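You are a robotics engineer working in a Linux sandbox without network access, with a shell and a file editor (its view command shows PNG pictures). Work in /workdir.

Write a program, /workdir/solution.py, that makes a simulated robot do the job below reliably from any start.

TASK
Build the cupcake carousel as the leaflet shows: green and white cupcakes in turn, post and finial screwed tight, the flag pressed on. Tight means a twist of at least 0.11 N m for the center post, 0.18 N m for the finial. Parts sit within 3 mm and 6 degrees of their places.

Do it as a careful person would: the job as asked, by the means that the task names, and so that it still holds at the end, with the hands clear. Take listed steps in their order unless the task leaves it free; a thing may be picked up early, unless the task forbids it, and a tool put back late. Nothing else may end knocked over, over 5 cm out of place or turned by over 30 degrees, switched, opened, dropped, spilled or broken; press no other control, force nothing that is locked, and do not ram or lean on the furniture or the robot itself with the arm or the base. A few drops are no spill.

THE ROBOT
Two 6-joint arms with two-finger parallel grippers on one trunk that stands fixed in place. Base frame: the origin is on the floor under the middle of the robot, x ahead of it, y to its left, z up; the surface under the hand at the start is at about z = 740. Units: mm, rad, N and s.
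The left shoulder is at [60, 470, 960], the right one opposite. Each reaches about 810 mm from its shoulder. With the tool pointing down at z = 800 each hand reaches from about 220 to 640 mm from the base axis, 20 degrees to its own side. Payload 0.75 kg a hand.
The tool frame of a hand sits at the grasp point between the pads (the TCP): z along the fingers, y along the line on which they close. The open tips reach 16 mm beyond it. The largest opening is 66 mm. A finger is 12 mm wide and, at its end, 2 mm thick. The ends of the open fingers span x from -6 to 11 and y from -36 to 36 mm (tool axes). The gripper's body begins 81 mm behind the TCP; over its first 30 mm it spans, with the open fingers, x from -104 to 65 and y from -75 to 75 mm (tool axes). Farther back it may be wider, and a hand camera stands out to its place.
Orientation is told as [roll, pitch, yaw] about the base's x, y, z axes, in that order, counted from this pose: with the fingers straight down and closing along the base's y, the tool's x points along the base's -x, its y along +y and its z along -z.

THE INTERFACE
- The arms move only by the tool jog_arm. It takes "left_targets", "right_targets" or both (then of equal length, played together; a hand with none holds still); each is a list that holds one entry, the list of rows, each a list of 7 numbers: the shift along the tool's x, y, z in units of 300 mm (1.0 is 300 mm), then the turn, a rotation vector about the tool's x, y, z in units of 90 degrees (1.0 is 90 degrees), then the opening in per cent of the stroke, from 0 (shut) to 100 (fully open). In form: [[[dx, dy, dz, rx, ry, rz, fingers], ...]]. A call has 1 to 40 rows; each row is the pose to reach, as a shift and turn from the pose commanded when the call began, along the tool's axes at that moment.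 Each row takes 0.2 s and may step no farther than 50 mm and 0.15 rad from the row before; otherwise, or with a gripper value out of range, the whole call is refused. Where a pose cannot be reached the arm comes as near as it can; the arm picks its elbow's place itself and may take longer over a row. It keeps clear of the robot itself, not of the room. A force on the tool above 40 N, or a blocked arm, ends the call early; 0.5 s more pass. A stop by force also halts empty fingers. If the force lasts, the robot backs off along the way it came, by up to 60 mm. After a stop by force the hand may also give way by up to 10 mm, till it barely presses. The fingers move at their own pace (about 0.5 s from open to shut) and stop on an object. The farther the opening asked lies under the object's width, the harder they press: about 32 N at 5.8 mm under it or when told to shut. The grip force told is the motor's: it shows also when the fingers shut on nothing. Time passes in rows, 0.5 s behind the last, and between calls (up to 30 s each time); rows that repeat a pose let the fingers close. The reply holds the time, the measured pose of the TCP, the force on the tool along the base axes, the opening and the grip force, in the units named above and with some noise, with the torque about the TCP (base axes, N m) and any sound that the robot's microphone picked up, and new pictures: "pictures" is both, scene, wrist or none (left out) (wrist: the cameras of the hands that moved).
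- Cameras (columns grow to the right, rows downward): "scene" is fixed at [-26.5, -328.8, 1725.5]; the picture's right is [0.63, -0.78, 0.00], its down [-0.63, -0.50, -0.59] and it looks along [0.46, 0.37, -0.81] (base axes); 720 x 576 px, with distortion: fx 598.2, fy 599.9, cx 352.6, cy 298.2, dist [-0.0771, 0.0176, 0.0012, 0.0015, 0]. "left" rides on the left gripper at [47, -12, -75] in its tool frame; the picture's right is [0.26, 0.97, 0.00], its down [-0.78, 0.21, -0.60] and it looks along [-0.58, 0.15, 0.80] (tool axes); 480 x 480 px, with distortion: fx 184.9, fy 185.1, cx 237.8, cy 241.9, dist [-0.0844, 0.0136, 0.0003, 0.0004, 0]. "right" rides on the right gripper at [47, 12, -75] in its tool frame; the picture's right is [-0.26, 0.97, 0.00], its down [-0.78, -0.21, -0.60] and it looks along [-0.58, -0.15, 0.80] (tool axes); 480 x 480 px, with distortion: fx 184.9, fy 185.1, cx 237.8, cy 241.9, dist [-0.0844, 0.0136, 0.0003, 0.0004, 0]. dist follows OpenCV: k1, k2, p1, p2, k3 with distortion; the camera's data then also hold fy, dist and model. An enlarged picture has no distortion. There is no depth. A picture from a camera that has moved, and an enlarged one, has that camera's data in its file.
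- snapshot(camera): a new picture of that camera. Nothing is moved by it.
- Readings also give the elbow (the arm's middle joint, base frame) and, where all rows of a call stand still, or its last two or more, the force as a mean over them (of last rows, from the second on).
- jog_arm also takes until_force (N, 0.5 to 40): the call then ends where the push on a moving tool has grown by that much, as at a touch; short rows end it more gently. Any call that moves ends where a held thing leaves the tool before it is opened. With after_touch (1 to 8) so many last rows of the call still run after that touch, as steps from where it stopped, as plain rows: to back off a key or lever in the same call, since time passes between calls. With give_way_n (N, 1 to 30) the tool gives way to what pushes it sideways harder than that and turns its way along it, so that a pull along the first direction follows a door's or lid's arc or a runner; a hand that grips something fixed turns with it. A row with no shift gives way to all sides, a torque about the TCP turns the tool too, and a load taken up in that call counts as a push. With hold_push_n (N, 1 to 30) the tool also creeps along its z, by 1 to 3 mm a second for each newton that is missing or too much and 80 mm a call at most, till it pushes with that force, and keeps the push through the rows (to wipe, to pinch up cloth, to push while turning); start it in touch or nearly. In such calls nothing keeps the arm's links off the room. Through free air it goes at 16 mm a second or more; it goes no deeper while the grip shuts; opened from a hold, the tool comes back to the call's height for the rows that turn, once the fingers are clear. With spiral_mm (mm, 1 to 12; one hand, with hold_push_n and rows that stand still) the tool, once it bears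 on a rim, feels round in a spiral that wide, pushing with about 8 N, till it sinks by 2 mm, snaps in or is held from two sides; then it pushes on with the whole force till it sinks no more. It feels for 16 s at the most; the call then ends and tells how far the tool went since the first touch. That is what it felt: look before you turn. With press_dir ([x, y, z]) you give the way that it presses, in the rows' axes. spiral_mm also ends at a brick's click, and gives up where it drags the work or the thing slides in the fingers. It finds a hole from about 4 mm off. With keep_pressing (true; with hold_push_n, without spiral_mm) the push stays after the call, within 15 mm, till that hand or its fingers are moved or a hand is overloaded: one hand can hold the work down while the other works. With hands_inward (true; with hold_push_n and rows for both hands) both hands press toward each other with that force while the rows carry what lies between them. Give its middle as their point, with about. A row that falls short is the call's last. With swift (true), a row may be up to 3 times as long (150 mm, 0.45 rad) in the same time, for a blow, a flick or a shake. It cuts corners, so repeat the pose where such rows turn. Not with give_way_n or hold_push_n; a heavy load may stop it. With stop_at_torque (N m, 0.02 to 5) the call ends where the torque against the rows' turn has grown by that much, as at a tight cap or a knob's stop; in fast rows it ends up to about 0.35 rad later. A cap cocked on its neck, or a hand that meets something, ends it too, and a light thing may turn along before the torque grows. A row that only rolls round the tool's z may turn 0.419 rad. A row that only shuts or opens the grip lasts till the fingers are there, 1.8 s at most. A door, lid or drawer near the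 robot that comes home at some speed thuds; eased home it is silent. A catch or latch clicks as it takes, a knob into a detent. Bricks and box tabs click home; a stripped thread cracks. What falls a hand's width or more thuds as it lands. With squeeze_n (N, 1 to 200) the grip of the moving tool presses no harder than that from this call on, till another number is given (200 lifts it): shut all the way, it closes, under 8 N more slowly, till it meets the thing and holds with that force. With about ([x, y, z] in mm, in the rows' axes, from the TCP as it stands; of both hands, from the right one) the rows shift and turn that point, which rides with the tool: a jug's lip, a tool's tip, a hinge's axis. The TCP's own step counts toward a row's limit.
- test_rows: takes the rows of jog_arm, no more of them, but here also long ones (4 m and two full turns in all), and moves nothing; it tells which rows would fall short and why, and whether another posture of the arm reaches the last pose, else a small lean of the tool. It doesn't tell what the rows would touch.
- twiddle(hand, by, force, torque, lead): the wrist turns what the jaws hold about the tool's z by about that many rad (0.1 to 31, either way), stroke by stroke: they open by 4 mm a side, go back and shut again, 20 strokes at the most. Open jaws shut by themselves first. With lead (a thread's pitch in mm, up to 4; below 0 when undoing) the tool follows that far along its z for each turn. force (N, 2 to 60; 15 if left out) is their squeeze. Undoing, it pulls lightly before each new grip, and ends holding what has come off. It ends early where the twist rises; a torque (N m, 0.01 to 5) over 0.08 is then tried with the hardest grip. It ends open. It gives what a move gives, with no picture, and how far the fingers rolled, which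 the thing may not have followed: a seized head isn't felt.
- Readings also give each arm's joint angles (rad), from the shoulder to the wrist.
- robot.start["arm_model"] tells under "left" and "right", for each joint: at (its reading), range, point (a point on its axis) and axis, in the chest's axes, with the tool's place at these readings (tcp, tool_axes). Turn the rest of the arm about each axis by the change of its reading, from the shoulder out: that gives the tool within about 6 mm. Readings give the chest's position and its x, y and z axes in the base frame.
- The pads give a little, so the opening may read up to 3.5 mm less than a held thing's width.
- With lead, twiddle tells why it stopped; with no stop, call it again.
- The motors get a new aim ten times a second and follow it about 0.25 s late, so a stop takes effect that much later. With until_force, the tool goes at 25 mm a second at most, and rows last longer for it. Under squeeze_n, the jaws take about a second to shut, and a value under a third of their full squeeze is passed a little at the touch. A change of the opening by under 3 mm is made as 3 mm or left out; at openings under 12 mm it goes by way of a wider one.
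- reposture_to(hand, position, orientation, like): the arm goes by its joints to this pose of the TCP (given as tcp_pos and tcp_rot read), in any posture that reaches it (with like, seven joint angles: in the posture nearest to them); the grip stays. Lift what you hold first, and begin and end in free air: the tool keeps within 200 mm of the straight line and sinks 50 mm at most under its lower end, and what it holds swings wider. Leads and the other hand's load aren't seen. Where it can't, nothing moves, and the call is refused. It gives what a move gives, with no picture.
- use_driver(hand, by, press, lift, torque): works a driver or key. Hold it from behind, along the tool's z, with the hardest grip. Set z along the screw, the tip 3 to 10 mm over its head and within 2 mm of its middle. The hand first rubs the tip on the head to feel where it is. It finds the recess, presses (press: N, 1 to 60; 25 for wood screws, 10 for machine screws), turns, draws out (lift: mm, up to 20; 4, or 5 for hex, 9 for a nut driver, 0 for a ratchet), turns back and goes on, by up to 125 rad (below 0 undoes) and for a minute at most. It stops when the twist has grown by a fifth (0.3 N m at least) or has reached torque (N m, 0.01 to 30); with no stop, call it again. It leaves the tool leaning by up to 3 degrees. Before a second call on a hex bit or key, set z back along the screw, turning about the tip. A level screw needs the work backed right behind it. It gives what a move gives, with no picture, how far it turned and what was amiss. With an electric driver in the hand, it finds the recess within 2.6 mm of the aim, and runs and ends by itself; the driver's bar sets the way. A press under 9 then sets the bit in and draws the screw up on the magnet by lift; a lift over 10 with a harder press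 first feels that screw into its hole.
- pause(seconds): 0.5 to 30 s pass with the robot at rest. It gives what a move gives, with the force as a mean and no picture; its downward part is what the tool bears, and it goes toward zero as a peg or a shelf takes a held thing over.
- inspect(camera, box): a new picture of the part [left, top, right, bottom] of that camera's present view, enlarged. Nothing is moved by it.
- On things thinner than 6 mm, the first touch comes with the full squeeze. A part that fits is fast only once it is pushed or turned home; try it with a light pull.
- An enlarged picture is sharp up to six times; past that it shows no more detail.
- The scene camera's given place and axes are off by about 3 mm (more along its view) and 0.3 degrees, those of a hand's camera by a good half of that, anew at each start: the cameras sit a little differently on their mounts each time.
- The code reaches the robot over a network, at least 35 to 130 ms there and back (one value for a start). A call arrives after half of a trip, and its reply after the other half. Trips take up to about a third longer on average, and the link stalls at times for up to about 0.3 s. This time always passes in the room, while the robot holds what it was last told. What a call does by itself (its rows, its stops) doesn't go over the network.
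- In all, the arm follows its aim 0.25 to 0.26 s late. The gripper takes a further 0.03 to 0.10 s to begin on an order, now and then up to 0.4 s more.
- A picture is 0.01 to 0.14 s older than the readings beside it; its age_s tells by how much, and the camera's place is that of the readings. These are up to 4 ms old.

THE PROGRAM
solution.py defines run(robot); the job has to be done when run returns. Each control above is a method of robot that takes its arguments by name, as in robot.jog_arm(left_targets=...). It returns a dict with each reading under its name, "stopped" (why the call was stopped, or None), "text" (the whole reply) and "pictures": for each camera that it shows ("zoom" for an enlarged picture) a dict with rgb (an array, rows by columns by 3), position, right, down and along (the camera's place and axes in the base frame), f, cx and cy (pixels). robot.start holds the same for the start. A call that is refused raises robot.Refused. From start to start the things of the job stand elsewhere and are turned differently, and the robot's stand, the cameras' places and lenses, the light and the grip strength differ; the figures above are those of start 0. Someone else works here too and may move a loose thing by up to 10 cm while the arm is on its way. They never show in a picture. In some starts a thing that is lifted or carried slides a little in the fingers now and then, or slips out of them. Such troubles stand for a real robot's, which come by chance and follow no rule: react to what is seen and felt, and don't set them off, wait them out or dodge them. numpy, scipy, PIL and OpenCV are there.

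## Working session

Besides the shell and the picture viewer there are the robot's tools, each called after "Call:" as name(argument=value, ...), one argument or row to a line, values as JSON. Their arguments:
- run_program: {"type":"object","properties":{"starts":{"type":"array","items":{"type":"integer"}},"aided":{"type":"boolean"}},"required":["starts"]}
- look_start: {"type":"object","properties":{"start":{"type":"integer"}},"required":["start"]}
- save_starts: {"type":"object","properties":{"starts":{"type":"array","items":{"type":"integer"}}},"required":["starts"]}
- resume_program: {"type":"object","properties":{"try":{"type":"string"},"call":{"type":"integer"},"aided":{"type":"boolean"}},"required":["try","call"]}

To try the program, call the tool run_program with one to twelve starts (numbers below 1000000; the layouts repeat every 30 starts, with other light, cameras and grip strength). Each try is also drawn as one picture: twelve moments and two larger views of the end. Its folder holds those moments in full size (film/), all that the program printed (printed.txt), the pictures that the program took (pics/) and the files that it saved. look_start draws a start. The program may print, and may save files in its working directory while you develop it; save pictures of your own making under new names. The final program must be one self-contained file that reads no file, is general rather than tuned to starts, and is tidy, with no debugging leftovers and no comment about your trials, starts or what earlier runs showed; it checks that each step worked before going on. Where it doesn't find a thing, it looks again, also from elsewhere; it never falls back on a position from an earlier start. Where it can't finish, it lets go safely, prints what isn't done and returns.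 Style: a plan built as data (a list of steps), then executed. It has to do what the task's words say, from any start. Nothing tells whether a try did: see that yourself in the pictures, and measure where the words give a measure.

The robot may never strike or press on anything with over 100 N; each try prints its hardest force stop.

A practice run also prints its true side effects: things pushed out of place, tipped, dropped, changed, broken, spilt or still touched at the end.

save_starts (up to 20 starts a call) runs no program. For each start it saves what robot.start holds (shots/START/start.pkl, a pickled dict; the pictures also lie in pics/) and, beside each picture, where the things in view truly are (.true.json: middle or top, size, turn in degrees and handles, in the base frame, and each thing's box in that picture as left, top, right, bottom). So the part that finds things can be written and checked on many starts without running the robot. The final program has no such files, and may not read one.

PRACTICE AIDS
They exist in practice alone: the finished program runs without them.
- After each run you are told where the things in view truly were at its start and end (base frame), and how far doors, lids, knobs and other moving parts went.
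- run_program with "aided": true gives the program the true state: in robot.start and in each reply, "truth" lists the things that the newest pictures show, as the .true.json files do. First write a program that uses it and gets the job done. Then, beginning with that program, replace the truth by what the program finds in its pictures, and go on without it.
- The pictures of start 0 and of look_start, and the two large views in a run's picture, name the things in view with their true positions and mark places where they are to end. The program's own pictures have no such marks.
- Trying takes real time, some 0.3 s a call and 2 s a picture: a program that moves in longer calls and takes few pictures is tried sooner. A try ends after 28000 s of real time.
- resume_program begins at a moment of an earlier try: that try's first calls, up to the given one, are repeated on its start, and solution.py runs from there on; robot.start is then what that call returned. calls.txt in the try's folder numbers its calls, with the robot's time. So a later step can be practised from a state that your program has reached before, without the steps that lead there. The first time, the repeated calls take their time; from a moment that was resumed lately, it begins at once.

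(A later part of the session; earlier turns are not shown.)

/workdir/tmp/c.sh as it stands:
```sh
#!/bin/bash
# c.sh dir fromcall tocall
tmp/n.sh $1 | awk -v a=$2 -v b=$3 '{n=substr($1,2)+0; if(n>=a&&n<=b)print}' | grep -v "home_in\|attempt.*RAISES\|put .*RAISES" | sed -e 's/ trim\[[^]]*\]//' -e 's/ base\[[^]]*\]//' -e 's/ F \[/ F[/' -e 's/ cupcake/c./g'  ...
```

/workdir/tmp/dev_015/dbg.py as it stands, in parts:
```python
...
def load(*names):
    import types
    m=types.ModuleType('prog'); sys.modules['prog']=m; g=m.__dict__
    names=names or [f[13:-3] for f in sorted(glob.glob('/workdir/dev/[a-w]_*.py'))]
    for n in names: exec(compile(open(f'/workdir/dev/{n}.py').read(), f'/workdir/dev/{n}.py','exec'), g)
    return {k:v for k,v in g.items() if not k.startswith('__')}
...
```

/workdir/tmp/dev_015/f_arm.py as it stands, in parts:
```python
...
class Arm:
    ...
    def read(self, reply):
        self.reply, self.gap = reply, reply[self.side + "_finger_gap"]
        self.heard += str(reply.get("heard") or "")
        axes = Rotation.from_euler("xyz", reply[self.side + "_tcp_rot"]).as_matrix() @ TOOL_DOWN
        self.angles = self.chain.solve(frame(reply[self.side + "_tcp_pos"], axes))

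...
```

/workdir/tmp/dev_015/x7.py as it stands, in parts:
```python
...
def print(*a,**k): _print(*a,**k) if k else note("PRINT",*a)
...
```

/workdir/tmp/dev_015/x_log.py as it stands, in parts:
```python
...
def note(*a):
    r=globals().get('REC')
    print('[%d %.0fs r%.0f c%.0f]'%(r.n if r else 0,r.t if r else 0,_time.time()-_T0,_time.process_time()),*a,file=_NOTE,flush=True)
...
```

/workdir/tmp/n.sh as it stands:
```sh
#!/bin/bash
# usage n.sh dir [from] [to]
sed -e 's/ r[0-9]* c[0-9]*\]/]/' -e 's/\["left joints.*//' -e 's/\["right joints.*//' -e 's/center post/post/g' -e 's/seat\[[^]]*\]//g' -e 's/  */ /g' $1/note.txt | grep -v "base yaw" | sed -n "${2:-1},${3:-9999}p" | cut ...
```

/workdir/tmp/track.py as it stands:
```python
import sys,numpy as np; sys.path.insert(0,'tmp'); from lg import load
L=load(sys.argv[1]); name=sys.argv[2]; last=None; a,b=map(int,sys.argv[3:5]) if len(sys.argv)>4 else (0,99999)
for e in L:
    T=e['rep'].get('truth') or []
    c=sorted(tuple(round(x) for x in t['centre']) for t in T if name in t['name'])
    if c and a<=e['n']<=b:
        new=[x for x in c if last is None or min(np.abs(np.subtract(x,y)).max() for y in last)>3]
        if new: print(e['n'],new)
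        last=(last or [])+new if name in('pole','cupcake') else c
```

```bash
cd /workdir; sed -n '/^\[72 /,/^\[117 /p' runs/016_start92/note.txt | cut -c1-210 | grep -v "take_stock"; for i in $(seq 88 106); do sed -n ${i}p runs/016_start92/calls.txt; done | tr '\n' ';'
```

```text
[72 118s r149 c20] DROP center post from [417. -41. 801.] height 53
[75 122s r153 c20] put right seat[445.  51. 760.] RAISES dropped on purpose
[75 122s r153 c20] attempt center post0 RAISES dropped on purpose
[75 122s r153 c20] PRINT Trying again: dropped on purpose.
[75 122s r153 c20] >> mend center post0 [1]
[76 122s r154 c20] check_grip right -> 0.51 grip[-1.6 -0.1 -0.1][ 0.4 -1.6 -0.3] gap11.1
[76 122s r154 c20] >> survey
[88 146s r222 c32] survey -> None 
[88 146s r222 c32] >> attempt center post0
[88 146s r222 c32] placing right seat[445.  51. 760.] -> (0.78 T[444.7  50.5 894.6] lean21) 
[93 164s r238 c34] check_seat right center post seat[445.  51. 760.] 0.80 -> (0.30 0.86) off[  8.5 -16.9  27.4] tilt[2.7 3. ] grip[-3.2  0.4 -1.7][-0.6  2.9  0.4] gap12.2 trim[ 0.1 -0.1  0.2  0.1  0.   0. ] bas
[94 164s r240 c35] check_grip right -> 0.06 grip[-3.2 -0.  -1.7][0.  2.9 0. ] gap12.2
[94 164s r240 c35] put right seat[445.  51. 760.] RAISES the center post slipped out of the fingers
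[94 164s r240 c35] attempt center post0 RAISES the center post slipped out of the fingers
[94 164s r240 c35] PRINT Trying again: the center post slipped out of the fingers.
[94 164s r240 c35] >> mend center post0 [2]
[94 164s r240 c35] >> survey
[105 189s r263 c35] TEXT None ['heard: thud']
[107 192s r266 c35] TEXT None ['heard: thud, thud']
[116 206s r311 c48] survey -> None 
[116 206s r311 c48] >> attempt center post0
[119 223s r327 c52] check_part left center post True -> 0.33 mid[603.4 546.8 753.7] true upcake[-42. -22.  12.] slant86
[122 232s r343 c58] check_part left center post True -> 0.21 mid[603.4 546.8 753.7] true upcake[-42. -22.  12.] slant86
[125 242s r360 c63] check_part left center post True -> 0.30 mid[603.4 546.8 753.7] true upcake[-42. -22.  12.] slant86
[125 242s r360 c63] look_closely center post RAISES the center post is not where it was
[125 242s r360 c63] attempt center post0 RAISES the center post is not where it was
[125 242s r360 c63] PRINT Trying again: the center post is not where it was.
[125 242s r360 c63] >> mend center post0 [3]
[125 242s r360 c63] >> survey
[146 294s r423 c79] survey -> None 
[146 294s r423 c79] >> attempt center post0
[149 314s r442 c84] check_part left center post True -> 0.30 mid[605.3 347.9 749.8] true d pole[-47. -18.  60.] slant91
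[152 324s r473 c91] check_part left center post True -> 0.30 mid[605.3 347.9 749.8] true d pole[-47. -18.  60.] slant91
[155 335s r500 c98] check_part left center post True -> 0.36 mid[605.7 347.9 750.2] true d pole[-48. -18.  60.] slant92
[155 335s r500 c98] look_closely center post RAISES the center post is not where it was
[155 335s r500 c98] attempt center post0 RAISES the center post is not where it was
[155 335s r500 c98] PRINT Trying again: the center post is not where it was.
[155 335s r500 c98] >> mend center post0 [4]
[155 335s r500 c98] >> survey
[201 442s r658 c128] survey -> None 
[201 442s r658 c128] >> attempt center post0
[204 462s r684 c132] check_part left center post True -> 0.27 mid[607.  578.  750.2] true upcake[-46. -53.  16.] slant89
[207 471s r707 c137] check_part left center post True -> 0.19 mid[607.  578.  750.2] true upcake[-46. -53.  16.] slant89
[210 480s r734 c143] check_part left center post True -> 0.25 mid[607.  578.  750.2] true upcake[-46. -53.  16.] slant89
[210 480s r734 c143] look_closely center post RAISES the center post is not where it was
[210 480s r734 c143] attempt center post0 RAISES the center post is not where it was
[210 480s r734 c143] PRINT Trying again: the center post is not where it was.
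[210 480s r734 c143] >> mend center post0 [5]
[210 480s r734 c143] >> survey
[256 584s r884 c174] survey -> None 
[256 584s r884 c174] >> attempt center post0
[259 604s r904 c179] check_part left center post True -> 0.27 mid[614.2 522.9 752.6] true upcake[-53.   2.  13.] slant88
[262 614s r928 c185] check_part left center post True -> 0.19 mid[614.2 522.9 752.6] true upcake[-53.   2.  13.] slant88
[265 624s r949 c190] check_part left center post True -> 0.24 mid[614.2 522.9 752.6] true upcake[-53.   2.  13.] slant88
[265 624s r949 c190] look_closely center post RAISES the center post is not where it was
[265 624s r949 c190] attempt center post0 RAISES the center post is not where it was
[265 624s r949 c190] PRINT Trying again: the center post is not where it was.
[265 624s r949 c190] >> mend center post0 [6]
[265 624s r949 c190] >> survey
[286 676s r1014 c207] survey -> None 
[286 676s r1014 c207] >> attempt center post0
[289 696s r1041 c213] check_part left center post True -> 0.34 mid[604.9 348.5 749.2] true d pole[-47. -18.  61.] slant91
[292 707s r1060 c220] check_part left center post True -> 0.34 mid[605.5 348.7 747.8] true d pole[-48. -19.  62.] slant93
[295 718s r1078 c226] check_part left center post True -> 0.38 mid[605.9 348.  747.7] true d pole[-48. -18.  62.] slant93
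[295 718s r1078 c226] look_closely center post RAISES the center post is not where it was
[295 718s r1078 c226] attempt center post0 RAISES the center post is not where it was
[295 718s r1078 c226] PRINT Trying again: the center post is not where it was.
[295 718s r1078 c226] >> mend center post0 [7]
[295 718s r1078 c226] >> survey
[316 775s r1153 c242] survey -> None 
[316 775s r1153 c242] >> attempt center post0
[319 794s r1169 c247] check_part left center post True -> 0.29 mid[606.7 577.  748.7] true upcake[-46. -52.  17.] slant89
[322 803s r1179 c251] check_part left center post True -> 0.21 mid[606.7 577.  748.7] true upcake[-46. -52.  17.] slant89
[325 812s r1191 c256] check_part left center post True -> 0.26 mid[606.7 577.  748.7] true upcake[-46. -52.  17.] slant89
[325 812s r1192 c256] look_closely center post RAISES the center post is not where it was
[325 812s r1192 c256] attempt center post0 RAISES the center post is not where it was
[325 812s r1192 c256] PRINT Trying again: the center post is not where it was.
[325 812s r1192 c256] >> mend center post0 [8]
[325 812s r1192 c256] >> survey
[371 918s r1332 c287] survey -> None 
[371 918s r1332 c287] >> attempt center post0
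[374 943s r1350 c288] check_part right center post True -> 0.76 mid[237.9  -0.1 746.1] true r post[8. 2. 4.] slant90
[374 943s r1350 c288] look_closely center post -> None 
[374 943s r1365 c292] choose [1] seat[445.  51. 760.] [6] -> (right center post T[ -7.9   0.  111.4] lean-80 seat[445.  51. 760.]) 
[376 956s r1372 c292] check_part right center post -> 0.74 mid[235.3  -0.7 747.9] true r post[11.  3.  2.] slant89
[378 958s r1373 c292] check_part right center post -> 0.80 mid[235.3  -0.9 747.9] true r post[11.  3.  2.] slant89
[379 960s r1374 c292] home_in T[262.3  11.8 756.1] lean9 -> 0.78 
[380 962s r1376 c292] shut_on right center post -> None gap 18.9 force 32.3
[382 964s r1378 c292] check_grip right -> 0.67 grip[-2.1  0.5 -0.9][-0.2  5.9 -1.4] gap18.9
[382 964s r1378 c292] placing right seat[445.  51. 760.] -> (0.62 T[438.   50.3 873.2] lean-74) 
[387 973s r1390 c294] check_seat right center post seat[445.  51. 760.] 0.80 -> (0.79 0.92) off[ 9.7  4.8 25.6] tilt[-4.5 -1.6] grip[-1.6  0.1 -0.8][-0.1  9.9 -0.5] gap18.9 trim[ 1.1  0.1  0.9 -0.   0.1  0.1] b
[388 975s r1392 c294]   line err [-0.4  0.5  1.3] off[-0.2  0.5 15.4] tilt[-0.1 -0. ] F [-1.4, -1.6, -2.3]
[391 978s r1394 c294] home_in T[437.7  50.1 886.6] lean-70 [-103.41    1.08   45.15] -> 1.09 
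[392 980s r1395 c294]   line err [0.9 0.8 5.5] off[2.5 0.9 8.6] tilt[-0.8 -0. ] F [-0.4, -1.7, 4.0]
[393 981s r1396 c294]   line err [ 0.1 -0.4  0.3] off[ 2.5 -0.  14. ] tilt[-0.8  0.2] F [2.2, 5.3, -4.5]
[396 981s r1399 c294] check_seat right center post seat[445.  51. 760.] 0.80 -> (0.81 0.94) off[ 0.2 -0.3 14.3] tilt[0.3 0.5] grip[-1.3  0.2 -0.9][-0.2  8.7 -0.6] gap18.9 trim[1.1 0.2 0.8 0.  0.1 0.1] base[444.
[397 983s r1401 c294]   line err [0.1 0.4 1.8] off[ 1.2  0.5 15.9] tilt[-0.6 -0. ] F [2.6, 5.5, -3.0]
[398 983s r1401 c294] home_in T[437.6  50.  886.3] lean-71 [-104.06    1.45   42.96] -> 0.59 
[399 985s r1403 c294]   line err [0.6 0.8 6.1] off[1.9 0.9 9.2] tilt[-0.7 -0. ] F [-2.6, -5.6, 2.6]
[400 986s r1404 c294]   line err [-0.1 -0.4 -0.8] off[ 1.8 -0.1 13.3] tilt[-0.7  0.3] F [2.3, 4.6, -5.0]
[403 986s r1409 c295] check_seat right center post seat[445.  51. 760.] 0.80 -> (0.78 0.93) off[ 0.3 -0.2 13.5] tilt[0.  0.6] grip[-1.3  0.1 -0.8][-0.2  7.9 -0.9] gap18.9 trim[1.1 0.2 0.8 0.  0.1 0.2] base[444.
[404 989s r1411 c295]   line err [1.4 0.6 1.4] off[ 1.8  0.8 15.5] tilt[-0.3  0. ] F [2.7, 6.6, -4.5]
[406 990s r1412 c295] home_in T[437.3  50.2 886.3] lean-72 [-104.61    1.85   41.47] -> 0.56 
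[407 992s r1413 c295]   line err [ 0.7 -0.7  1.6] off[ 1.2 -0.8  4.6] tilt[-0.4  0.1] F [-4.5, -6.4, 3.4]
[408 993s r1414 c295] press right [3.] -> None off[ 1.4 -0.7  4.7] tilt[-0.5  0.1] push3 F[-2.1, -5.0, 3.1] thudthud, thud
[411 993s r1417 c295] check_seat right center post seat[445.  51. 760.] 0.55 -> (0.78 0.93) off[0.  0.2 5. ] tilt[ 0.1 -0.2] grip[-1.   0.2 -0.9][-0.1  7.2 -0.5] gap18.9 trim[1.3 0.2 0.8 0.  0.1 0.1] base[444.9
[416 997s r1421 c296] check_seat right center post seat[445.  51. 760.] -> (0.88 0.93) off[0.1 0.2 5.1] tilt[ 0.  -0.2] grip[-1.  -0.  -0.9][-0.   7.2 -0. ] gap29.8 trim[1.3 0.2 0.8 0.  0.1 0.1] base[444.8  50.
[416 997s r1422 c296] best_stroke center post -> (left 21xT[  0.   0. 135.] lean12) 
[420 1012s r1431 c297] check_part left center post -> 0.61 mid[445.3  51.  845.9] true r post[-0. -1. 11.] slant0
[422 1016s r1433 c297] check_part left center post -> 0.74 mid[445.5  51.8 845.3] true r post[-1. -2. 12.] slant0
[423 1018s r1434 c297] home_in T[445.4  51.8 898.8] lean12 -> 0.51 
[426 1018s r1436 c297] check_seat left center post seat[445.  51. 760.] -> (0.66 0.86) off[ 0.  -0.1  5.7] tilt[0.1 0.4] grip[ 0. -0.  0.][-0. -0. -0.] gap34.0 trim[ 0.2 -0.  -0.2  0.  -0.1  0. ] base[444.8  51
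[427 1019s r1437 c297] home_in T[444.8  51.2 900.7] lean12 -> 0.90 
[428 1021s r1438 c297] shut_on left center post -> None gap 18.9 force 32.3
[432 1034s r1447 c297] stroke [7, 8]
[432 1034s r1447 c297] home_in T[444.8  51.2 900.7] lean12 -> 0.69 
[433 1036s r1448 c297] shut_on left center post -> None gap 18.9 force 31.8
[437 1049s r1457 c297] stroke [5, 6]
[437 1049s r1457 c297] home_in T[444.8  51.2 900.7] lean12 -> 0.43 
[438 1051s r1458 c297] shut_on left center post -> None gap 18.9 force 31.7
[442 1064s r1468 c297] stroke [8, 11]
[445 1064s r1470 c297] check_seat left center post seat[445.  51. 760.] -> (0.66 0.85) off[ 0.  -0.1  4.1] tilt[0.1 0.5] grip[ 0.  0. -0.][ 0. -0.  0.] gap33.9 trim[ 0.1  0.1 -0.3  0.  -0.1  0.1] base[444.8  51
[446 1065s r1470 c298] home_in T[444.8  51.2 899.1] lean12 -> 1.24 
[447 1067s r1472 c298] shut_on left center post -> None gap 18.9 force 31.7
[451 1081s r1482 c298] stroke [6, 5]
[451 1081s r1482 c298] home_in T[444.8  51.2 899.1] lean12 -> 1.26 
[452 1082s r1483 c298] shut_on left center post -> None gap 18.9 force 31.9
[456 1096s r1491 c298] stroke [3, 10]
[456 1096s r1491 c298] home_in T[444.8  51.2 899.1] lean12 -> 0.93 
[457 1097s r1493 c298] shut_on left center post -> None gap 18.9 force 32.4
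[461 1111s r1501 c298] stroke [6, 5]
[464 1111s r1504 c298] check_seat left center post seat[445.  51. 760.] -> (0.67 0.85) off[-0.  -0.2  2.6] tilt[0.1 0.4] grip[ 0.  0. -0.][-0.  0. -0.] gap33.9 trim[ 0.2 -0.  -0.2  0.  -0.1  0. ] base[444.9  51
[466 1113s r1505 c298] home_in T[444.9  51.4 897.6] lean12 -> 5.24 
[467 1115s r1506 c298] shut_on left center post -> None gap 18.9 force 32.1
[479 1133s r1520 c298] stroke [6, 6, 3, 6, 9, 9, 9, 7, 7, 10]
[480 1134s r1520 c298] home_in T[444.9  51.4 897.6] lean12 -> 1.13 
[481 1136s r1522 c298] shut_on left center post -> None gap 18.9 force 32.5
[493 1154s r1534 c298] stroke [5, 7, 9, 6, 6, 6, 7, 8, 8, 9]
[494 1155s r1535 c298] home_in T[444.9  51.4 897.6] lean12 -> 0.81 
[495 1157s r1536 c298] shut_on left center post -> None gap 18.9 force 31.4
[507 1175s r1549 c298] stroke [6, 11, 6, 3, 4, 6, 7, 6, 8, 11]
[510 1175s r1551 c298] check_seat left center post seat[445.  51. 760.] -> (0.66 0.83) off[ 0.  -0.1  0.8] tilt[0.1 0.4] grip[ 0. -0. -0.][ 0. -0.  0.] gap33.9 trim[ 0.1  0.1 -0.2  0.  -0.1  0. ] base[444.8  51
[512 1177s r1552 c298] home_in T[444.8  51.3 895.8] lean12 -> 0.85 
[513 1179s r1554 c298] shut_on left center post -> None gap 18.9 force 32.5
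[522 1191s r1563 c299] stroke [8, 4, 10, 8, 16, 25]
[525 1191s r1565 c299] check_seat left center post seat[445.  51. 760.] -> (0.66 0.83) off[ 0.  -0.1  0.7] tilt[0.1 0.4] grip[ 0.  0. -0.][ 0. -0. -0.] gap33.9 trim[ 0.2  0.1 -0.3  0.1 -0.1  0.1] base[444.9  51
[527 1193s r1566 c299] home_in T[444.9  51.3 895.7] lean12 -> 2.18 
[528 1195s r1567 c299] shut_on left center post -> None gap 18.9 force 32.1
[533 1201s r1571 c299] stroke [18, 27]
[536 1201s r1574 c299] check_seat left center post seat[445.  51. 760.] -> (0.66 0.85) off[ 0.  -0.1  0.6] tilt[0.1 0.4] grip[ 0.  0. -0.][-0. -0. -0.] gap33.9 trim[ 0.1  0.2 -0.2  0.  -0.1  0.1] base[444.8  51
[537 1203s r1575 c299] >> attempt drum1
[537 1203s r1578 c301] choose [1] seat[445.  51. 760.] [6] -> (right drum T[ 0.  0. 95.] lean37 seat[445.  51. 760.]) 
[539 1208s r1581 c301] check_part right drum -> 0.60 mid[ 344.4 -412.8  797.4] true r drum[ 1. -0.  3.] slant0
[541 1209s r1583 c301] check_part right drum -> 0.40 mid[ 344.9 -413.1  797.7] true r drum[0. 0. 2.] slant1
[542 1211s r1584 c301] home_in T[ 345.3 -413.4  832.7] lean38 -> 1.22 
[543 1214s r1586 c301] shut_on right drum -> None gap 38.5 force 18.1
[545 1215s r1588 c301] check_grip right -> 0.53 grip[-0.9  0.2  0.7][-0.1 -0.1  0.1] gap38.5
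[545 1215s r1588 c301] placing right seat[445.  51. 760.] -> (0.70 T[445.   51.  855.3] lean37) 
[551 1227s r1599 c302] check_seat right drum seat[445.  51. 760.] 0.80 -> (0.88 0.89) off[  1.    1.6 198.9] tilt[0.4 0.4] grip[-2.2 -0.2 -0.3][-0.3  0.7  0.4] gap38.5 trim[-0.1 -0.5  0.9 -0.1  0.1  0.1] base[4
[552 1229s r1601 c302]   line err [-0.4  0.9  0.8] off[ -0.2   1.3 187.8] tilt[-0.1 -0.2] F [7.3, 9.2, 2.2]
[553 1230s r1602 c302] home_in T[ 444.8   50.9 1040.7] lean38 [56.78  0.63 74.6 ] -> 0.75 
[554 1232s r1604 c302]   line err [ 0.4  1.5 -4.5] off[  0.2   1.6 167.5] tilt[ 0.1 -0. ] F [6.3, 7.4, 1.2]
[555 1233s r1605 c302]   line err [-0.   1.2  0.6] off[ -0.    1.4 157.6] tilt[-0.  -0.1] F [7.7, 8.1, 1.6]
[558 1236s r1607 c302] home_in T[ 444.8   50.9 1010.7] lean38 [56.78  0.63 74.6 ] -> 1.64 
[559 1238s r1608 c302]   line err [-0.4  0.3  8. ] off[ -0.3   1.1 150. ] tilt[-0.1 -0.5] F [4.0, 4.8, 0.5]
[560 1239s r1609 c302]   line err [-0.6 -0.3  1.1] off[ -1.    0.9 156.1] tilt[-0.  -0.6] F [-3.7, -5.2, -3.2]
[563 1239s r1611 c302] check_seat right drum seat[445.  51. 760.] 0.80 -> (0.86 0.91) off[ -0.9  -0.3 156.2] tilt[0.  0.3] grip[-2.5  0.   0.1][-0.2  1.4  0.3] gap38.5 trim[-0.3 -0.5  0.5 -0.1  0.   0. ] base[4
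[564 1241s r1612 c302]   line err [-1.7  0.9  0.2] off[ -2.    0.9 157.2] tilt[0.2 0. ] F [7.5, 7.9, 1.1]
[567 1243s r1614 c302] home_in T[ 445.    50.2 1010.8] lean38 [57.43  0.58 74.22] -> 1.29 
< truncated lines 170-466 >
...5] 
[1230 2606s r3031 c601] check_seat left pole seat[358.   2. 762.] 0.55 -> (0.83 0.83) off[ 0.3 -0.2  0.6] tilt[0.3 0.1] grip[ 0.1 -0.4  0.1][ 0.1  0.5 -0.1] gap10.5 trim[-0.   0.5 -0.  -0.1 -0.1 -0. ] base[445.
[1235 2610s r3037 c601] check_seat left pole seat[358.   2. 762.] -> (0.89 0.84) off[0.6 0.2 0.6] tilt[-0.5 -0.3] grip[0.1 0.  0.1][ 0.   0.5 -0. ] gap21.4 trim[ 0.1  0.3  0.5 -0.1 -0.  -0.1] base[445.1  51.8] 
[1235 2610s r3037 c601] >> attempt pole13
[1239 2617s r3047 c605] check_part left pole True -> 0.60 mid[576.4 329.9 758.1] true d pole[-0.  0.  8.] slant90
[1242 2625s r3058 c609] check_part left pole True -> 0.75 mid[580.4 333.9 761.2] true d pole[-4. -4.  5.] slant90
[1242 2625s r3058 c609] look_closely pole -> None 
[1242 2625s r3059 c610] choose [1] seat[359. 102. 762.] [5] -> (left pole T[ -2.3   1.8 100.5] lean80 seat[359. 102. 762.]) 
[1244 2634s r3066 c610] check_part left pole -> 0.74 mid[581.5 327.7 757.9] true d pole[-6.  2.  8.] slant91
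[1246 2636s r3067 c610] check_part left pole -> 0.73 mid[580.6 327.5 758.3] true d pole[-5.  3.  8.] slant89
[1247 2638s r3069 c610] home_in T[612.7 340.4 760.9] lean-38 -> 1.00 
[1248 2640s r3071 c610] shut_on left pole -> None gap 7.3 force 32.5
[1250 2642s r3074 c610] check_grip left -> 0.77 grip[ 0.6 -0.  -3.1][ 0.1  3.2 -0.7] gap7.3
[1250 2642s r3074 c610] placing left seat[359. 102. 762.] -> (0.62 T[359.4 102.1 863. ] lean83) 
[1254 2650s r3088 c611] check_seat left pole seat[359. 101. 762.] 0.80 -> (0.89 0.81) off[ 0.1  0.1 26.4] tilt[-1.7 -0.5] grip[ 4.2 -0.5 -6.1][ 0.   1.6 -0.3] gap7.3 trim[-0.1  0.7 -0.1  0.1 -0.1 -0.2] base[445
[1255 2652s r3089 c611]   line err [0.9 0.2 0.8] off[ 1.6  0.2 20.8] tilt[-0.4  0. ] F [-0.4, 0.9, 0.5]
[1258 2654s r3091 c611] home_in T[362.7 102.6 886.1] lean82 [103.61  -0.99  10.97] -> 1.24 
[1259 2656s r3096 c611]   line err [-0.2 -1.   2.3] off[ 0.5 -0.7  7.3] tilt[-0.4 -0.1] F [-0.4, 2.3, 1.9]
[1260 2658s r3099 c611]   line err [-0.  -0.3  1.1] off[ 0.5 -0.1  1.1] tilt[-0.3 -0.1] F [-0.5, 0.8, 1.6]
[1261 2659s r3101 c611] press left [3.] -> None off[ 0.4  0.1 -0.2] tilt[-0.3 -0. ] push3 F[-1.9, 2.7, 4.0] 
[1264 2659s r3104 c612] check_seat left pole seat[358. 101. 762.] 0.55 -> (0.88 0.82) off[-0.2  0.2  1.2] tilt[-0.  -0.3] grip[ 4.1 -0.4 -7.3][ 0.   1.7 -0.1] gap7.3 trim[-0.7  0.5  0.7 -0.1  0.1 -0.1] base[445
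[1269 2662s r3110 c612] check_seat left pole seat[359. 102. 762.] -> (0.91 0.84) off[-0.1 -0.2  0.8] tilt[-0.1  0.3] grip[ 4.1 -0.  -7.3][-0.   1.7  0. ] gap21.4 trim[-0.5  0.6  0.2 -0.1  0.1 -0.2] base[445.2  
[1269 2662s r3110 c612] >> attempt canopy14
[1269 2662s r3110 c612] choose [1] seat[445.  52. 866.] [6] -> (right canopy T[-4.   0.5 67.9] lean-30 seat[445.  52. 866.]) 
[1271 2671s r3116 c613] check_part right canopy -> 0.94 mid[ 578.7 -259.5  767.3] true canopy[ 2. -1.  7.] slant0
[1273 2672s r3118 c613] check_part right canopy -> 0.94 mid[ 578.8 -259.4  767.1] true canopy[ 2. -1.  7.] slant0
[1274 2674s r3120 c613] home_in T[ 575.4 -261.7  806.3] lean-30 -> 0.97 
[1275 2676s r3122 c613] shut_on right canopy -> None gap 32.9 force 31.7
[1277 2678s r3124 c613] check_grip right -> 0.93 grip[0.8 0.2 0.3][ 0.2 -0.2  0.2] gap32.9
[1277 2678s r3125 c613] placing right seat[445.  52. 866.] -> (0.73 T[441.5  50.4 934.4] lean-30) 
[1284 2699s r3149 c615] check_seat right canopy seat[445.  52. 866.] 0.80 -> (0.75 0.63) off[ 1.7  0.7 44.5] tilt[-0.2 -0.1] grip[0.7 0.2 0.3][ 0.2 -0.2  0.2] gap32.9 trim[ 1.  -0.1  0.  -0.   0.1 -0. ] base[44
[1285 2701s r3151 c615]   line err [0.8 0.2 0.7] off[ 1.   0.6 34.7] tilt[-0.1 -0.4] F [6.2, 10.9, -0.4]
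[1288 2704s r3154 c615] home_in T[441.4  50.4 968.4] lean-30 [-31.17  -0.07  61.02] -> 2.31 
[1289 2706s r3156 c615]   line err [ 0.2  0.  -0.4] off[ 0.3  0.1 18.6] tilt[-0.1 -0.1] F [2.9, 6.3, 0.7]
[1290 2707s r3158 c615]   line err [ 0.1 -0.2  0.2] off[ 0.2 -0.2 20.2] tilt[-0.1 -0.1] F [-3.8, -8.5, -3.0]
[1290 2707s r3158 c615] home_in T[441.4  50.4 954.4] lean-30 [-31.17  -0.07  61.02] -> 0.32 
[1291 2709s r3161 c615]   line err [ 0.6  0.3 13.9] off[ 2.   1.2 19. ] tilt[-1.2 -0.8] F [-5.2, -7.2, 7.6]
[1292 2710s r3162 c615]   line err [0.1 0.6 0.4] off[ 2.   2.1 24.5] tilt[-1.1 -1. ] F [-0.5, -0.4, -3.0]
[1295 2710s r3166 c616] check_seat right canopy seat[445.  51. 866.] 0.80 -> (0.75 0.71) off[ 2.1  3.4 24.6] tilt[-1.1 -1.1] grip[0.8 0.2 0.3][ 0.2 -0.3  0.2] gap32.9 trim[ 1.2 -0.6  0.4  0.   0.  -0. ] base[44
[1296 2712s r3168 c616]   line err [-0.5  0.8  0.6] off[-0.3  1.  20.6] tilt[-0.2 -0.1] F [-5.1, -8.1, -3.2]
[1298 2714s r3169 c616] home_in T[441.4  50.2 954.4] lean-30 [-31.2   -0.06  60.99] -> 0.63 
[1299 2716s r3172 c616]   line err [ 0.6  0.5 13. ] off[ 1.8  1.5 18.1] tilt[-1.  -0.8] F [-3.0, -3.7, 8.3]
[1300 2717s r3174 c616]   line err [-0.9 -0.  -3.6] off[ 0.7  1.2 19.5] tilt[-0.8 -0.6] F [-0.8, 0.2, -4.4]
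[1303 2717s r3178 c617] check_seat right canopy seat[445.  51. 866.] 0.80 -> (0.75 0.74) off[ 0.3  1.3 20.5] tilt[-0.4 -0.3] grip[0.9 0.2 0.2][ 0.2 -0.9  0.2] gap32.9 trim[ 1.5 -0.4  0.3  0.   0.1 -0. ] base[44
[1304 2720s r3180 c617]   line err [ 0.5 -0.6  0.5] off[ 0.4 -0.1 20.5] tilt[-0.1 -0.3] F [-5.4, -8.0, -3.1]
[1304 2720s r3180 c617] home_in T[441.   50.3 954.3] lean-31 [-31.78  -0.01  60.53] -> 0.85 
[1305 2722s r3183 c617]   line err [ 0.3 -0.7 -1.4] off[ 0.3 -0.5  3.6] tilt[-0.1  0. ] F [-1.3, -2.8, -1.2]
[1306 2723s r3185 c617]   line err [0.1 0.1 0.7] off[-0.1  0.3  0.8] tilt[-0.  0.] F [-2.7, -4.3, 0.8]
[1307 2724s r3187 c617] press right [3.] -> None off[0.1 0.9 0.6] tilt[ 0.  -0.1] push3 F[2.1, 3.2, 4.7] thudthud, thud
[1310 2724s r3190 c618] check_seat right canopy seat[445.  51. 866.] 0.55 -> (0.76 0.77) off[0.1 1.3 0.3] tilt[-0.1  0. ] grip[0.9 0.3 0.1][ 0.2 -0.9  0.1] gap32.9 trim[ 1.1 -0.6  0.6 -0.1 -0.  -0.1] base[445. 
[1315 2727s r3196 c618] check_seat right canopy seat[445.  51. 866.] -> (0.78 0.78) off[0.1 1.1 0.4] tilt[-0.1 -0.1] grip[ 0.9 -0.   0.1][ 0.  -0.9  0. ] gap45.8 trim[ 1.2 -0.3  0.4  0.  -0.  -0. ] base[444.9  
[1315 2727s r3196 c618] >> attempt finial15
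[1318 2734s r3204 c620] check_part left finial True -> 0.00 mid[538.  305.9 760.4] true d pole[ -93. -156.   68.] slant81
[1321 2740s r3210 c621] check_part left finial True -> 0.04 mid[538.  305.9 760.4] true d pole[ -93. -156.   68.] slant81
[1324 2746s r3216 c623] check_part left finial True -> 0.01 mid[538.  305.9 760.4] true d pole[ -93. -156.   68.] slant81
[1324 2746s r3216 c623] look_closely finial RAISES the finial is not where it was
[1324 2746s r3216 c623] attempt finial15 RAISES the finial is not where it was
[1324 2746s r3216 c623] PRINT Trying again: the finial is not where it was.
[1324 2746s r3216 c623] >> mend finial15 [1]
[1324 2746s r3216 c623] >> survey
[1371 2844s r3314 c634] survey -> None 
[1373 2853s r3321 c634] check_part left finial False -> 0.21 mid[445.7  51.5 954.7] true canopy[ -1.  -1. -55.] slant0
[1375 2857s r3325 c634] check_part left finial False -> 0.00 mid[445.7  51.5 954.7] true canopy[ -1.  -1. -55.] slant0
[1377 2862s r3329 c634] check_part left finial False -> 0.29 mid[445.7  51.5 954.7] true canopy[ -1.  -1. -55.] slant0
[1377 2862s r3329 c634] look_closely finial RAISES the finial is not where it was
[1377 2862s r3329 c634] >> attempt finial15
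[1377 2862s r3329 c634] attempt finial15 RAISES no finial is in sight
[1377 2862s r3329 c634] PRINT Trying again: no finial is in sight.
[1377 2862s r3329 c634] >> mend finial15 [2]
[1377 2862s r3329 c634] >> survey
[1423 2955s r3429 c645] survey -> None 
[1425 2964s r3435 c645] check_part left finial False -> 0.79 mid[432.9  64.  954. ] true canopy[ 12. -13. -54.] slant0
[1425 2964s r3435 c645] look_closely finial -> None 
[1425 2964s r3435 c645] >> attempt finial15
[1425 2964s r3436 c646] choose [1] seat[445.  51. 934.] [6] -> (left finial T[-2.1  2.1 21.2] lean-30 seat[445.  51. 934.]) 
[1427 2972s r3443 c646] check_part left finial -> 0.81 mid[439.4  56.2 954.2] true canopy[  6.  -5. -54.] slant0
[1429 2974s r3445 c646] check_part left finial -> 0.80 mid[440.   55.4 955. ] true canopy[  5.  -4. -55.] slant0
[1430 2976s r3447 c646] home_in T[437.6  57.3 963.9] lean-30 -> 1.10 
[1433 2980s r3451 c646] shut_on left finial RAISES the fingers missed the finial
[1433 2980s r3451 c646] attempt finial15 RAISES the fingers missed the finial
[1433 2980s r3451 c646] PRINT Trying again: the fingers missed the finial.
[1433 2980s r3451 c646] >> mend finial15 [3]
[1433 2980s r3451 c646] >> survey
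[1455 3029s r3497 c650] survey -> None 
[1455 3029s r3497 c650] >> attempt finial15
[1455 3029s r3498 c650] choose [1] seat[445.  52. 934.] [6] -> (left finial T[-1.2  0.9 21.8] lean-15 seat[445.  52. 934.]) 
[1457 3041s r3508 c650] check_part left finial -> 0.70 mid[444.4  53.1 955.8] true canopy[  1.  -2. -56.] slant0
[1459 3043s r3510 c650] check_part left finial -> 0.76 mid[445.7  52.5 956.9] true canopy[ -1.  -1. -57.] slant0
[1460 3045s r3512 c650] home_in T[444.3  53.3 966.5] lean-15 -> 1.29 
[1463 3050s r3516 c650] shut_on left finial RAISES the fingers missed the finial
[1463 3050s r3516 c650] attempt finial15 RAISES the fingers missed the finial
[1463 3050s r3516 c650] PRINT Trying again: the fingers missed the finial.
[1463 3050s r3516 c650] >> mend finial15 [4]
[1463 3050s r3516 c650] >> survey
[1485 3100s r3569 c654] survey -> None 
[1485 3100s r3569 c654] >> attempt finial15
[1485 3100s r3569 c654] best_stroke finial -> (left 19xT[-2.9 -0.8 21.2] lean30) 
[1488 3115s r3581 c655] check_part left finial -> 0.12 mid[445.9  52.4 956.9] true canopy[ -1.  -1. -57.] slant0
[1490 3117s r3582 c655] check_part left finial -> 0.13 mid[445.9  52.4 956.9] true canopy[ -1.  -1. -57.] slant0
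[1491 3119s r3584 c655] home_in T[443.2  51.3 965.9] lean30 -> 1.36 
[1494 3119s r3587 c655] check_seat left finial seat[445.  51. 934.] -> (0.08 0.75) off[ 2.2  1.3 16.4] tilt[ 4.6 -5.5] grip[ 4.1  0.  -7.3][-0.   1.7 -0. ] gap37.9 trim[-0.8  0.1 -0.9 -0.   0.3  0. ] base[445. 
[1496 3121s r3588 c656] home_in T[442.5  50.3 972.1] lean30 -> 0.20 
[1499 3126s r3592 c656] shut_on left finial RAISES the fingers missed the finial
[1499 3126s r3592 c656] stroke []
[1499 3126s r3592 c656] attempt finial15 RAISES the fingers missed the finial
[1499 3126s r3592 c656] PRINT Trying again: the fingers missed the finial.
[1499 3126s r3592 c656] >> mend finial15 [5]
[1499 3126s r3592 c656] >> survey
[1521 3162s r3636 c659] survey -> None 
[1521 3162s r3636 c659] >> attempt finial15
[1521 3162s r3636 c660] choose [1] seat[445.  51. 934.] [6] -> (left finial T[-2.4  1.8 21.2] lean-30 seat[445.  51. 934.]) 
[1523 3174s r3648 c660] check_part left finial -> 0.21 mid[448.4  51.5 963. ] true canopy[ -3.  -1. -63.] slant7
[1525 3175s r3650 c660] check_part left finial -> 0.88 mid[444.   54.7 965.8] true canopy[  1.  -4. -66.] slant7
[1526 3177s r3652 c660] home_in T[442.1  55.4 975. ] lean-24 -> 0.52 
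[1529 3182s r3656 c660] shut_on left finial RAISES the fingers missed the finial
[1529 3182s r3656 c660] attempt finial15 RAISES the fingers missed the finial
[1529 3182s r3656 c660] PRINT Trying again: the fingers missed the finial.
[1529 3182s r3656 c660] >> mend finial15 [6]
[1529 3182s r3656 c660] >> survey
[1551 3227s r3702 c664] survey -> None 
[1551 3227s r3702 c664] >> attempt finial15
[1551 3227s r3703 c664] choose [1] seat[445.  51. 934.] [6] -> (right finial T[-2.9 -0.8 21.2] lean-30 seat[445.  51. 934.]) 
[1554 3242s r3715 c664] check_part right finial -> 0.75 mid[444.   46.1 965.4] true canopy[  1.   5. -65.] slant7
[1556 3243s r3717 c664] check_part right finial -> 0.84 mid[442.4  44.2 965.2] true canopy[  3.   7. -65.] slant7
[1560 3248s r3722 c664] home_in T[440.3  42.2 974.1] lean-29 -> 1.12 
[1563 3253s r3726 c664] shut_on right finial RAISES the fingers missed the finial
[1563 3253s r3726 c664] attempt finial15 RAISES the fingers missed the finial
[1563 3253s r3726 c664] PRINT Trying again: the fingers missed the finial.
[1563 3253s r3726 c664] >> mend finial15 [7]
[1563 3253s r3726 c664] >> survey
[1585 3292s r3767 c669] survey -> None 
[1585 3292s r3767 c669] >> attempt finial15
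[1585 3292s r3768 c669] choose [1] seat[445.  51. 934.] [6] -> (right finial T[-3.  -0.4 21.2] lean-30 seat[445.  51. 934.]) 
[1588 3306s r3778 c669] check_part right finial -> 0.75 mid[442.1  44.4 965.9] true canopy[  3.   7. -66.] slant7
[1590 3307s r3780 c669] check_part right finial -> 0.79 mid[441.7  43.9 965.4] true canopy[  3.   7. -65.] slant7
[1594 3312s r3783 c669] home_in T[439.4  42.2 974.5] lean-29 -> 2.04 
[1597 3317s r3786 c669] shut_on right finial RAISES the fingers missed the finial
[1597 3317s r3786 c669] attempt finial15 RAISES the fingers missed the finial
[1597 3317s r3786 c669] PRINT Trying again: the fingers missed the finial.
[1597 3317s r3786 c669] >> mend finial15 [8]
[1597 3317s r3786 c669] >> survey
[1619 3357s r3822 c673] survey -> None 
[1619 3357s r3822 c673] >> attempt finial15
[1619 3357s r3822 c673] choose [1] seat[445.  51. 934.] [6] -> (left finial T[-3.   3.  20.2] lean-45 seat[445.  51. 934.]) 
[1621 3369s r3829 c673] check_part left finial -> 0.64 mid[438.4  56.3 966.2] true canopy[  7.  -5. -66.] slant7
[1623 3370s r3831 c674] check_part left finial -> 0.65 mid[436.7  59.5 964.2] true canopy[  8.  -8. -64.] slant6
[1625 3373s r3833 c674] home_in T[433.8  61.3 972.6] lean-39 -> 1.01 
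[1628 3378s r3836 c674] shut_on left finial RAISES the fingers missed the finial
[1628 3378s r3836 c674] attempt finial15 RAISES the fingers missed the finial
[1628 3378s r3836 c674] PRINT Trying again: the fingers missed the finial.
[1628 3378s r3836 c674] >> mend finial15 [9]
[1628 3378s r3836 c674] >> survey
[1650 3421s r3873 c677] survey -> None 
[1650 3421s r3873 c677] >> attempt finial15
[1650 3421s r3874 c678] choose [1] seat[445.  52. 934.] [6] -> (left finial T[-1.2  0.9 21.8] lean-15 seat[445.  52. 934.]) 
[1653 3435s r3883 c679] check_part left finial -> 0.80 mid[447.   52.5 966.4] true canopy[ -2.  -2. -66.] slant6
[1655 3436s r3885 c679] check_part left finial -> 0.80 mid[450.2  50.7 968.3] true canopy[ -5.   0. -68.] slant6
[1656 3438s r3886 c679] home_in T[449.4  50.6 978. ] lean-10 -> 0.67 
[1659 3443s r3889 c679] shut_on left finial RAISES the fingers missed the finial
[1659 3443s r3889 c679] attempt finial15 RAISES the fingers missed the finial
[1659 3443s r3889 c679] PRINT Trying again: the fingers missed the finial.
[1659 3443s r3889 c679] PRINT FAILED STEP finial the fingers missed the finial
[1662 3454s r3896 c679] PRINT Giving up: dev.
[1664 3456s r3898 c679] PRINT Not done: finial, flag.
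[1664 3456s r3898 c679] end
88 146.1 s inspect;89 161.0 s jog_arm;90 163.5 s jog_arm;91 163.6 s inspect;92 163.7 s inspect;93 163.8 s inspect;94 165.4 s inspect;95 168.8 s jog_arm;96 168.9 s snapshot;97 172.3 s jog_arm;98 172.4 s snapshot;99 177.5 s jog_arm;100 177.6 s snapshot;101 181.4 s jog_arm;102 181.6 s snapshot;103 185.0 s jog_arm;104 187.2 s jog_arm;105 188.8 s jog_arm;106 188.9 s snapshot;
```

```bash
cd /workdir; cat > tmp/gaps.py <<'E'
import sys,glob,re,collections,numpy as np; sys.path.insert(0,'tmp'); from lg import load
R=collections.defaultdict(list)
for d in sorted(glob.glob('runs/01[345]_*')):
    L={e['n']:e for e in load(d)}; t=open(d+'/note.txt').read()
    for m in re.finditer(r'\[(\d+) [^\]]*\] shut_on (\w+) ([a-z ]+?) -> None gap ([\d.]+)',t):
        n,side,kind,g0=int(m[1]),m[2],m[3],float(m[4]); gs=[]
        for k in range(n+1,n+200):
            e=L.get(k)
            if not e: break
            rows=e['kw'].get(side+'_targets')
            if rows and rows[0][-1][6]>0 or e['rep'].get('stopped'): break
            if side+'_finger_gap' in e['rep']: gs.append(e['rep'][side+'_finger_gap'])
        if gs: R[kind.split()[-1]].append((g0,min(gs)-g0,max(gs)-g0,d[5:],n))
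for k,v in R.items():
    a=np.array([x[:3] for x in v]); print(k,len(v),'g0',np.percentile(a[:,0],[0,5,50,100]).round(1),'drop',np.percentile(a[:,1],[0,1,5,50]).round(1),'rise %.1f'%a[:,2].max(),[(x[0],round(x[1],1),x[3],x[4]) for x in sorted(v,key=lambda x:x[1])[:3]])
E
python3 tmp/gaps.py; python3 tmp/track.py runs/016_start106 flag 1190 1420 | tr '\n' ' '; echo; W=150 tmp/c.sh runs/016_start106 1208 1345 | grep "check_\|choose\|shut\|PRINT\|placing" | head -40
```

```text
post 474 g0 [18.7 18.8 18.9 19.2] drop [-0.4 -0.4 -0.2  0. ] rise 0.4 [(19.1, -0.4, '013_start39', 70), (19.1, -0.4, '013_start39', 200), (18.9, -0.4, '013_start8', 68)]
drum 39 g0 [37.6 37.8 38.8 40.4] drop [-2.3 -1.8 -0.8  0. ] rise 0.0 [(38.9, -2.3, '014_start46', 218), (39.5, -1.0, '015_start45', 231), (39.7, -0.8, '013_start31', 284)]
cupcake 253 g0 [31.9 33.1 35.  38.5] drop [-2.9 -2.4 -0.4  0. ] rise 2.3 [(36.6, -2.9, '014_start30', 317), (36.1, -2.5, '013_start48', 497), (37.3, -2.5, '015_start69', 356)]
pole 244 g0 [ 9.8 10.4 10.5 10.8] drop [-1.1 -0.4 -0.1  0. ] rise 0.4 [(9.8, -1.1, '013_start48', 647), (10.8, -0.4, '013_start39', 540), (10.8, -0.4, '013_start39', 601)]
canopy 40 g0 [32.8 32.9 34.9 35.5] drop [-2.2 -2.1 -2.   0. ] rise 0.3 [(35.0, -2.2, '014_start37', 609), (34.9, -2.0, '013_start44', 733), (34.9, -2.0, '013_start48', 846)]
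finial 761 g0 [24.8 25.7 26.2 26.6] drop [-2.2 -1.5 -0.4  0. ] rise 0.4 [(26.2, -2.2, '013_start33', 934), (25.9, -1.8, '014_start36', 905), (26.2, -1.7, '014_start43', 857)]
flag 39 g0 [11.3 11.4 11.6 12. ] drop [-1.4 -1.2 -1.   0. ] rise 0.1 [(11.7, -1.4, '013_start44', 1011), (11.6, -1.0, '013_start2', 908), (11.4, -1.0, '013_start33', 951)]

[1211] PRINT Trying again: dropped on purpose.
[1211] PRINT Trying again: the flag slipped out of the fingers.
[1233] choose [1] [6] -> (left flag T[-1.8 -6.6 16.2] lean58 ) 
[1235] check_part left flag -> 0.11  true d pole[ 71. 61. -19.] slant0
[1235] PRINT Trying again: the flag is not where it was.
[1260] check_part left flag True -> 0.14  true d pole[52. 44. -0.] slant94
[1263] check_part left flag True -> 0.35  true d pole[ 50. 41. -12.] slant90
[1266] check_part left flag True -> 0.30  true d pole[ 50. 41. -12.] slant90
[1266] PRINT Trying again: the flag is not where it was.
[1290] check_part left flag True -> 0.11  true d pole[58. 50. -1.] slant92
[1293] check_part left flag True -> 0.41  true d pole[67. 38. -3.] slant93
[1296] check_part left flag True -> 0.33  true d pole[65. 28. 1.] slant91
[1296] PRINT Trying again: the flag is not where it was.
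[1317] choose [1] [6] -> (right flag T[-2.8 -4.9 17.7] lean-45 ) 
[1319] check_part right flag -> 0.52  true d pole[ 67. 208. 63.] slant0
[1321] check_part right flag -> 0.42  true d pole[ 67. 208. 62.] slant1
[1323] shut_on right flag -> None gap 11.8 force 32.5
[1325] check_grip right -> 0.50 grip[ 1.5 0.2 18.5][ 0.3 -8.2 -0. ] gap11.8
[1325] placing right -> (0.84 T[442.4 80.3 989. ] lean-52) 
[1330] check_seat right flag 0.80 -> (0.22 0.76) off[ 0.7 2.5 21.5] tilt[-0.9 -2.5] grip[ 3.3 0.4 21.6][ 0.6 -4.3 -1.3] gap11.8 trim[-0.5 0.1 -0
[1331] check_grip right -> 0.43 grip[ 2.5 0.5 20.8][ 0.4 -4. 0. ] gap11.8
[1338] check_seat right flag 0.55 -> (0.38 0.79) off[ -3.8 -8. -12.8] tilt[ 5.9 25.1] grip[-3.2 0.2 26.4][ 0.2 -28.5 -1.6] gap11.8 trim[ 0.1 0.2
[1339] PRINT Trying again: the flag does not go into its place.
[1340] check_grip right -> 0.36 grip[-3.3 -0.2 26. ][ 0.1 -28.1 -0.3] gap11.5
[1340] placing right -> (-0.16 T[324.4 -35.7 768. ] lean-73) 
[1340] placing right -> (-0.03 T[ 378.6 -109. 768. ] lean-73) 
[1340] placing right -> (-0.03 T[ 451.1 -102.4 768. ] lean-73) 
[1340] placing right -> (-0.06 T[ 318.9 -163.4 778.6] lean-72) 
[1340] placing right -> (-0.03 T[ 451.1 -102.4 768. ] lean-73) 
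[1344] PRINT Trying again: the right arm was stopped: stopped in row 15 (right hand): the force on the tool passed its limit at 46 N (the readin
[1345] check_grip right -> 0.52 grip[-4. 0.3 25.9][ 0.3 -29.1 0.9] gap11.5
```

```bash
cd /workdir; cat tmp/ed.py; grep -n "resting_poses\|find(\|width / 2\|0.72 \*" dev/[a-w]_*.py dev/mock.py | cut -c1-170
```

```text
def sub(f,a,b):
    f='/workdir/dev/'+f+'.py'; s=open(f).read(); assert s.count(a)==1,(f,a,s.count(a)); open(f,'w').write(s.replace(a,b))
def cut(f,a,b,new):
    """replaces from the start of a up to (not including) b"""
    f='/workdir/dev/'+f+'.py'; s=open(f).read(); assert s.count(a)==1,(f,a,s.count(a)); i=s.index(a); j=s.index(b,i+len(a)) if b else len(s); open(f,'w').write(s[:i]+new+s[j:])
dev/e_find.py:90:def resting_poses(kind, lying):
dev/e_find.py:119:def find(views, kind, count, known, area, lying=False):
dev/e_find.py:127:    rests = resting_poses(kind, lying)
dev/g_plan.py:230:            rests = resting_poses(part.kind, True)
dev/h_eyes.py:89:        return self.sights(arm, np.array([460, 100 + 0.72 * arm.chain.shoulder[1], TABLE]), count)
dev/h_eyes.py:97:                for score, base in find([view], BASE, 1, [], BASE_AREA):
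dev/h_eyes.py:152:                    found += find(views, kind, count, room.parts, TABLE_AREA, lying)
dev/h_eyes.py:186:            for score, found in find(views, BASE, 1, [], BASE_AREA):
dev/h_eyes.py:241:            rests = np.vstack([resting_poses(kind, True), resting_poses(kind, False)])
dev/i_hands.py:47:        if not max(0.72 * width - 2, 1.2) < arm.gap < width + 4:
dev/i_hands.py:73:        if arm.gap < part.kind.width / 2 or self.eyes.check_grip(arm) < SEEN and arm.gap < 0.72 * part.kind.width - 2:
dev/i_hands.py:91:        if held < SEEN or arm.gap < arm.load.kind.width / 2:
dev/mock.py:19:        if k is FINIAL: P=frame([*t['centre'][:2],t['centre'][2]-754],about(2,t['yaw']*DEG))@resting_poses(k,True)[9]
```

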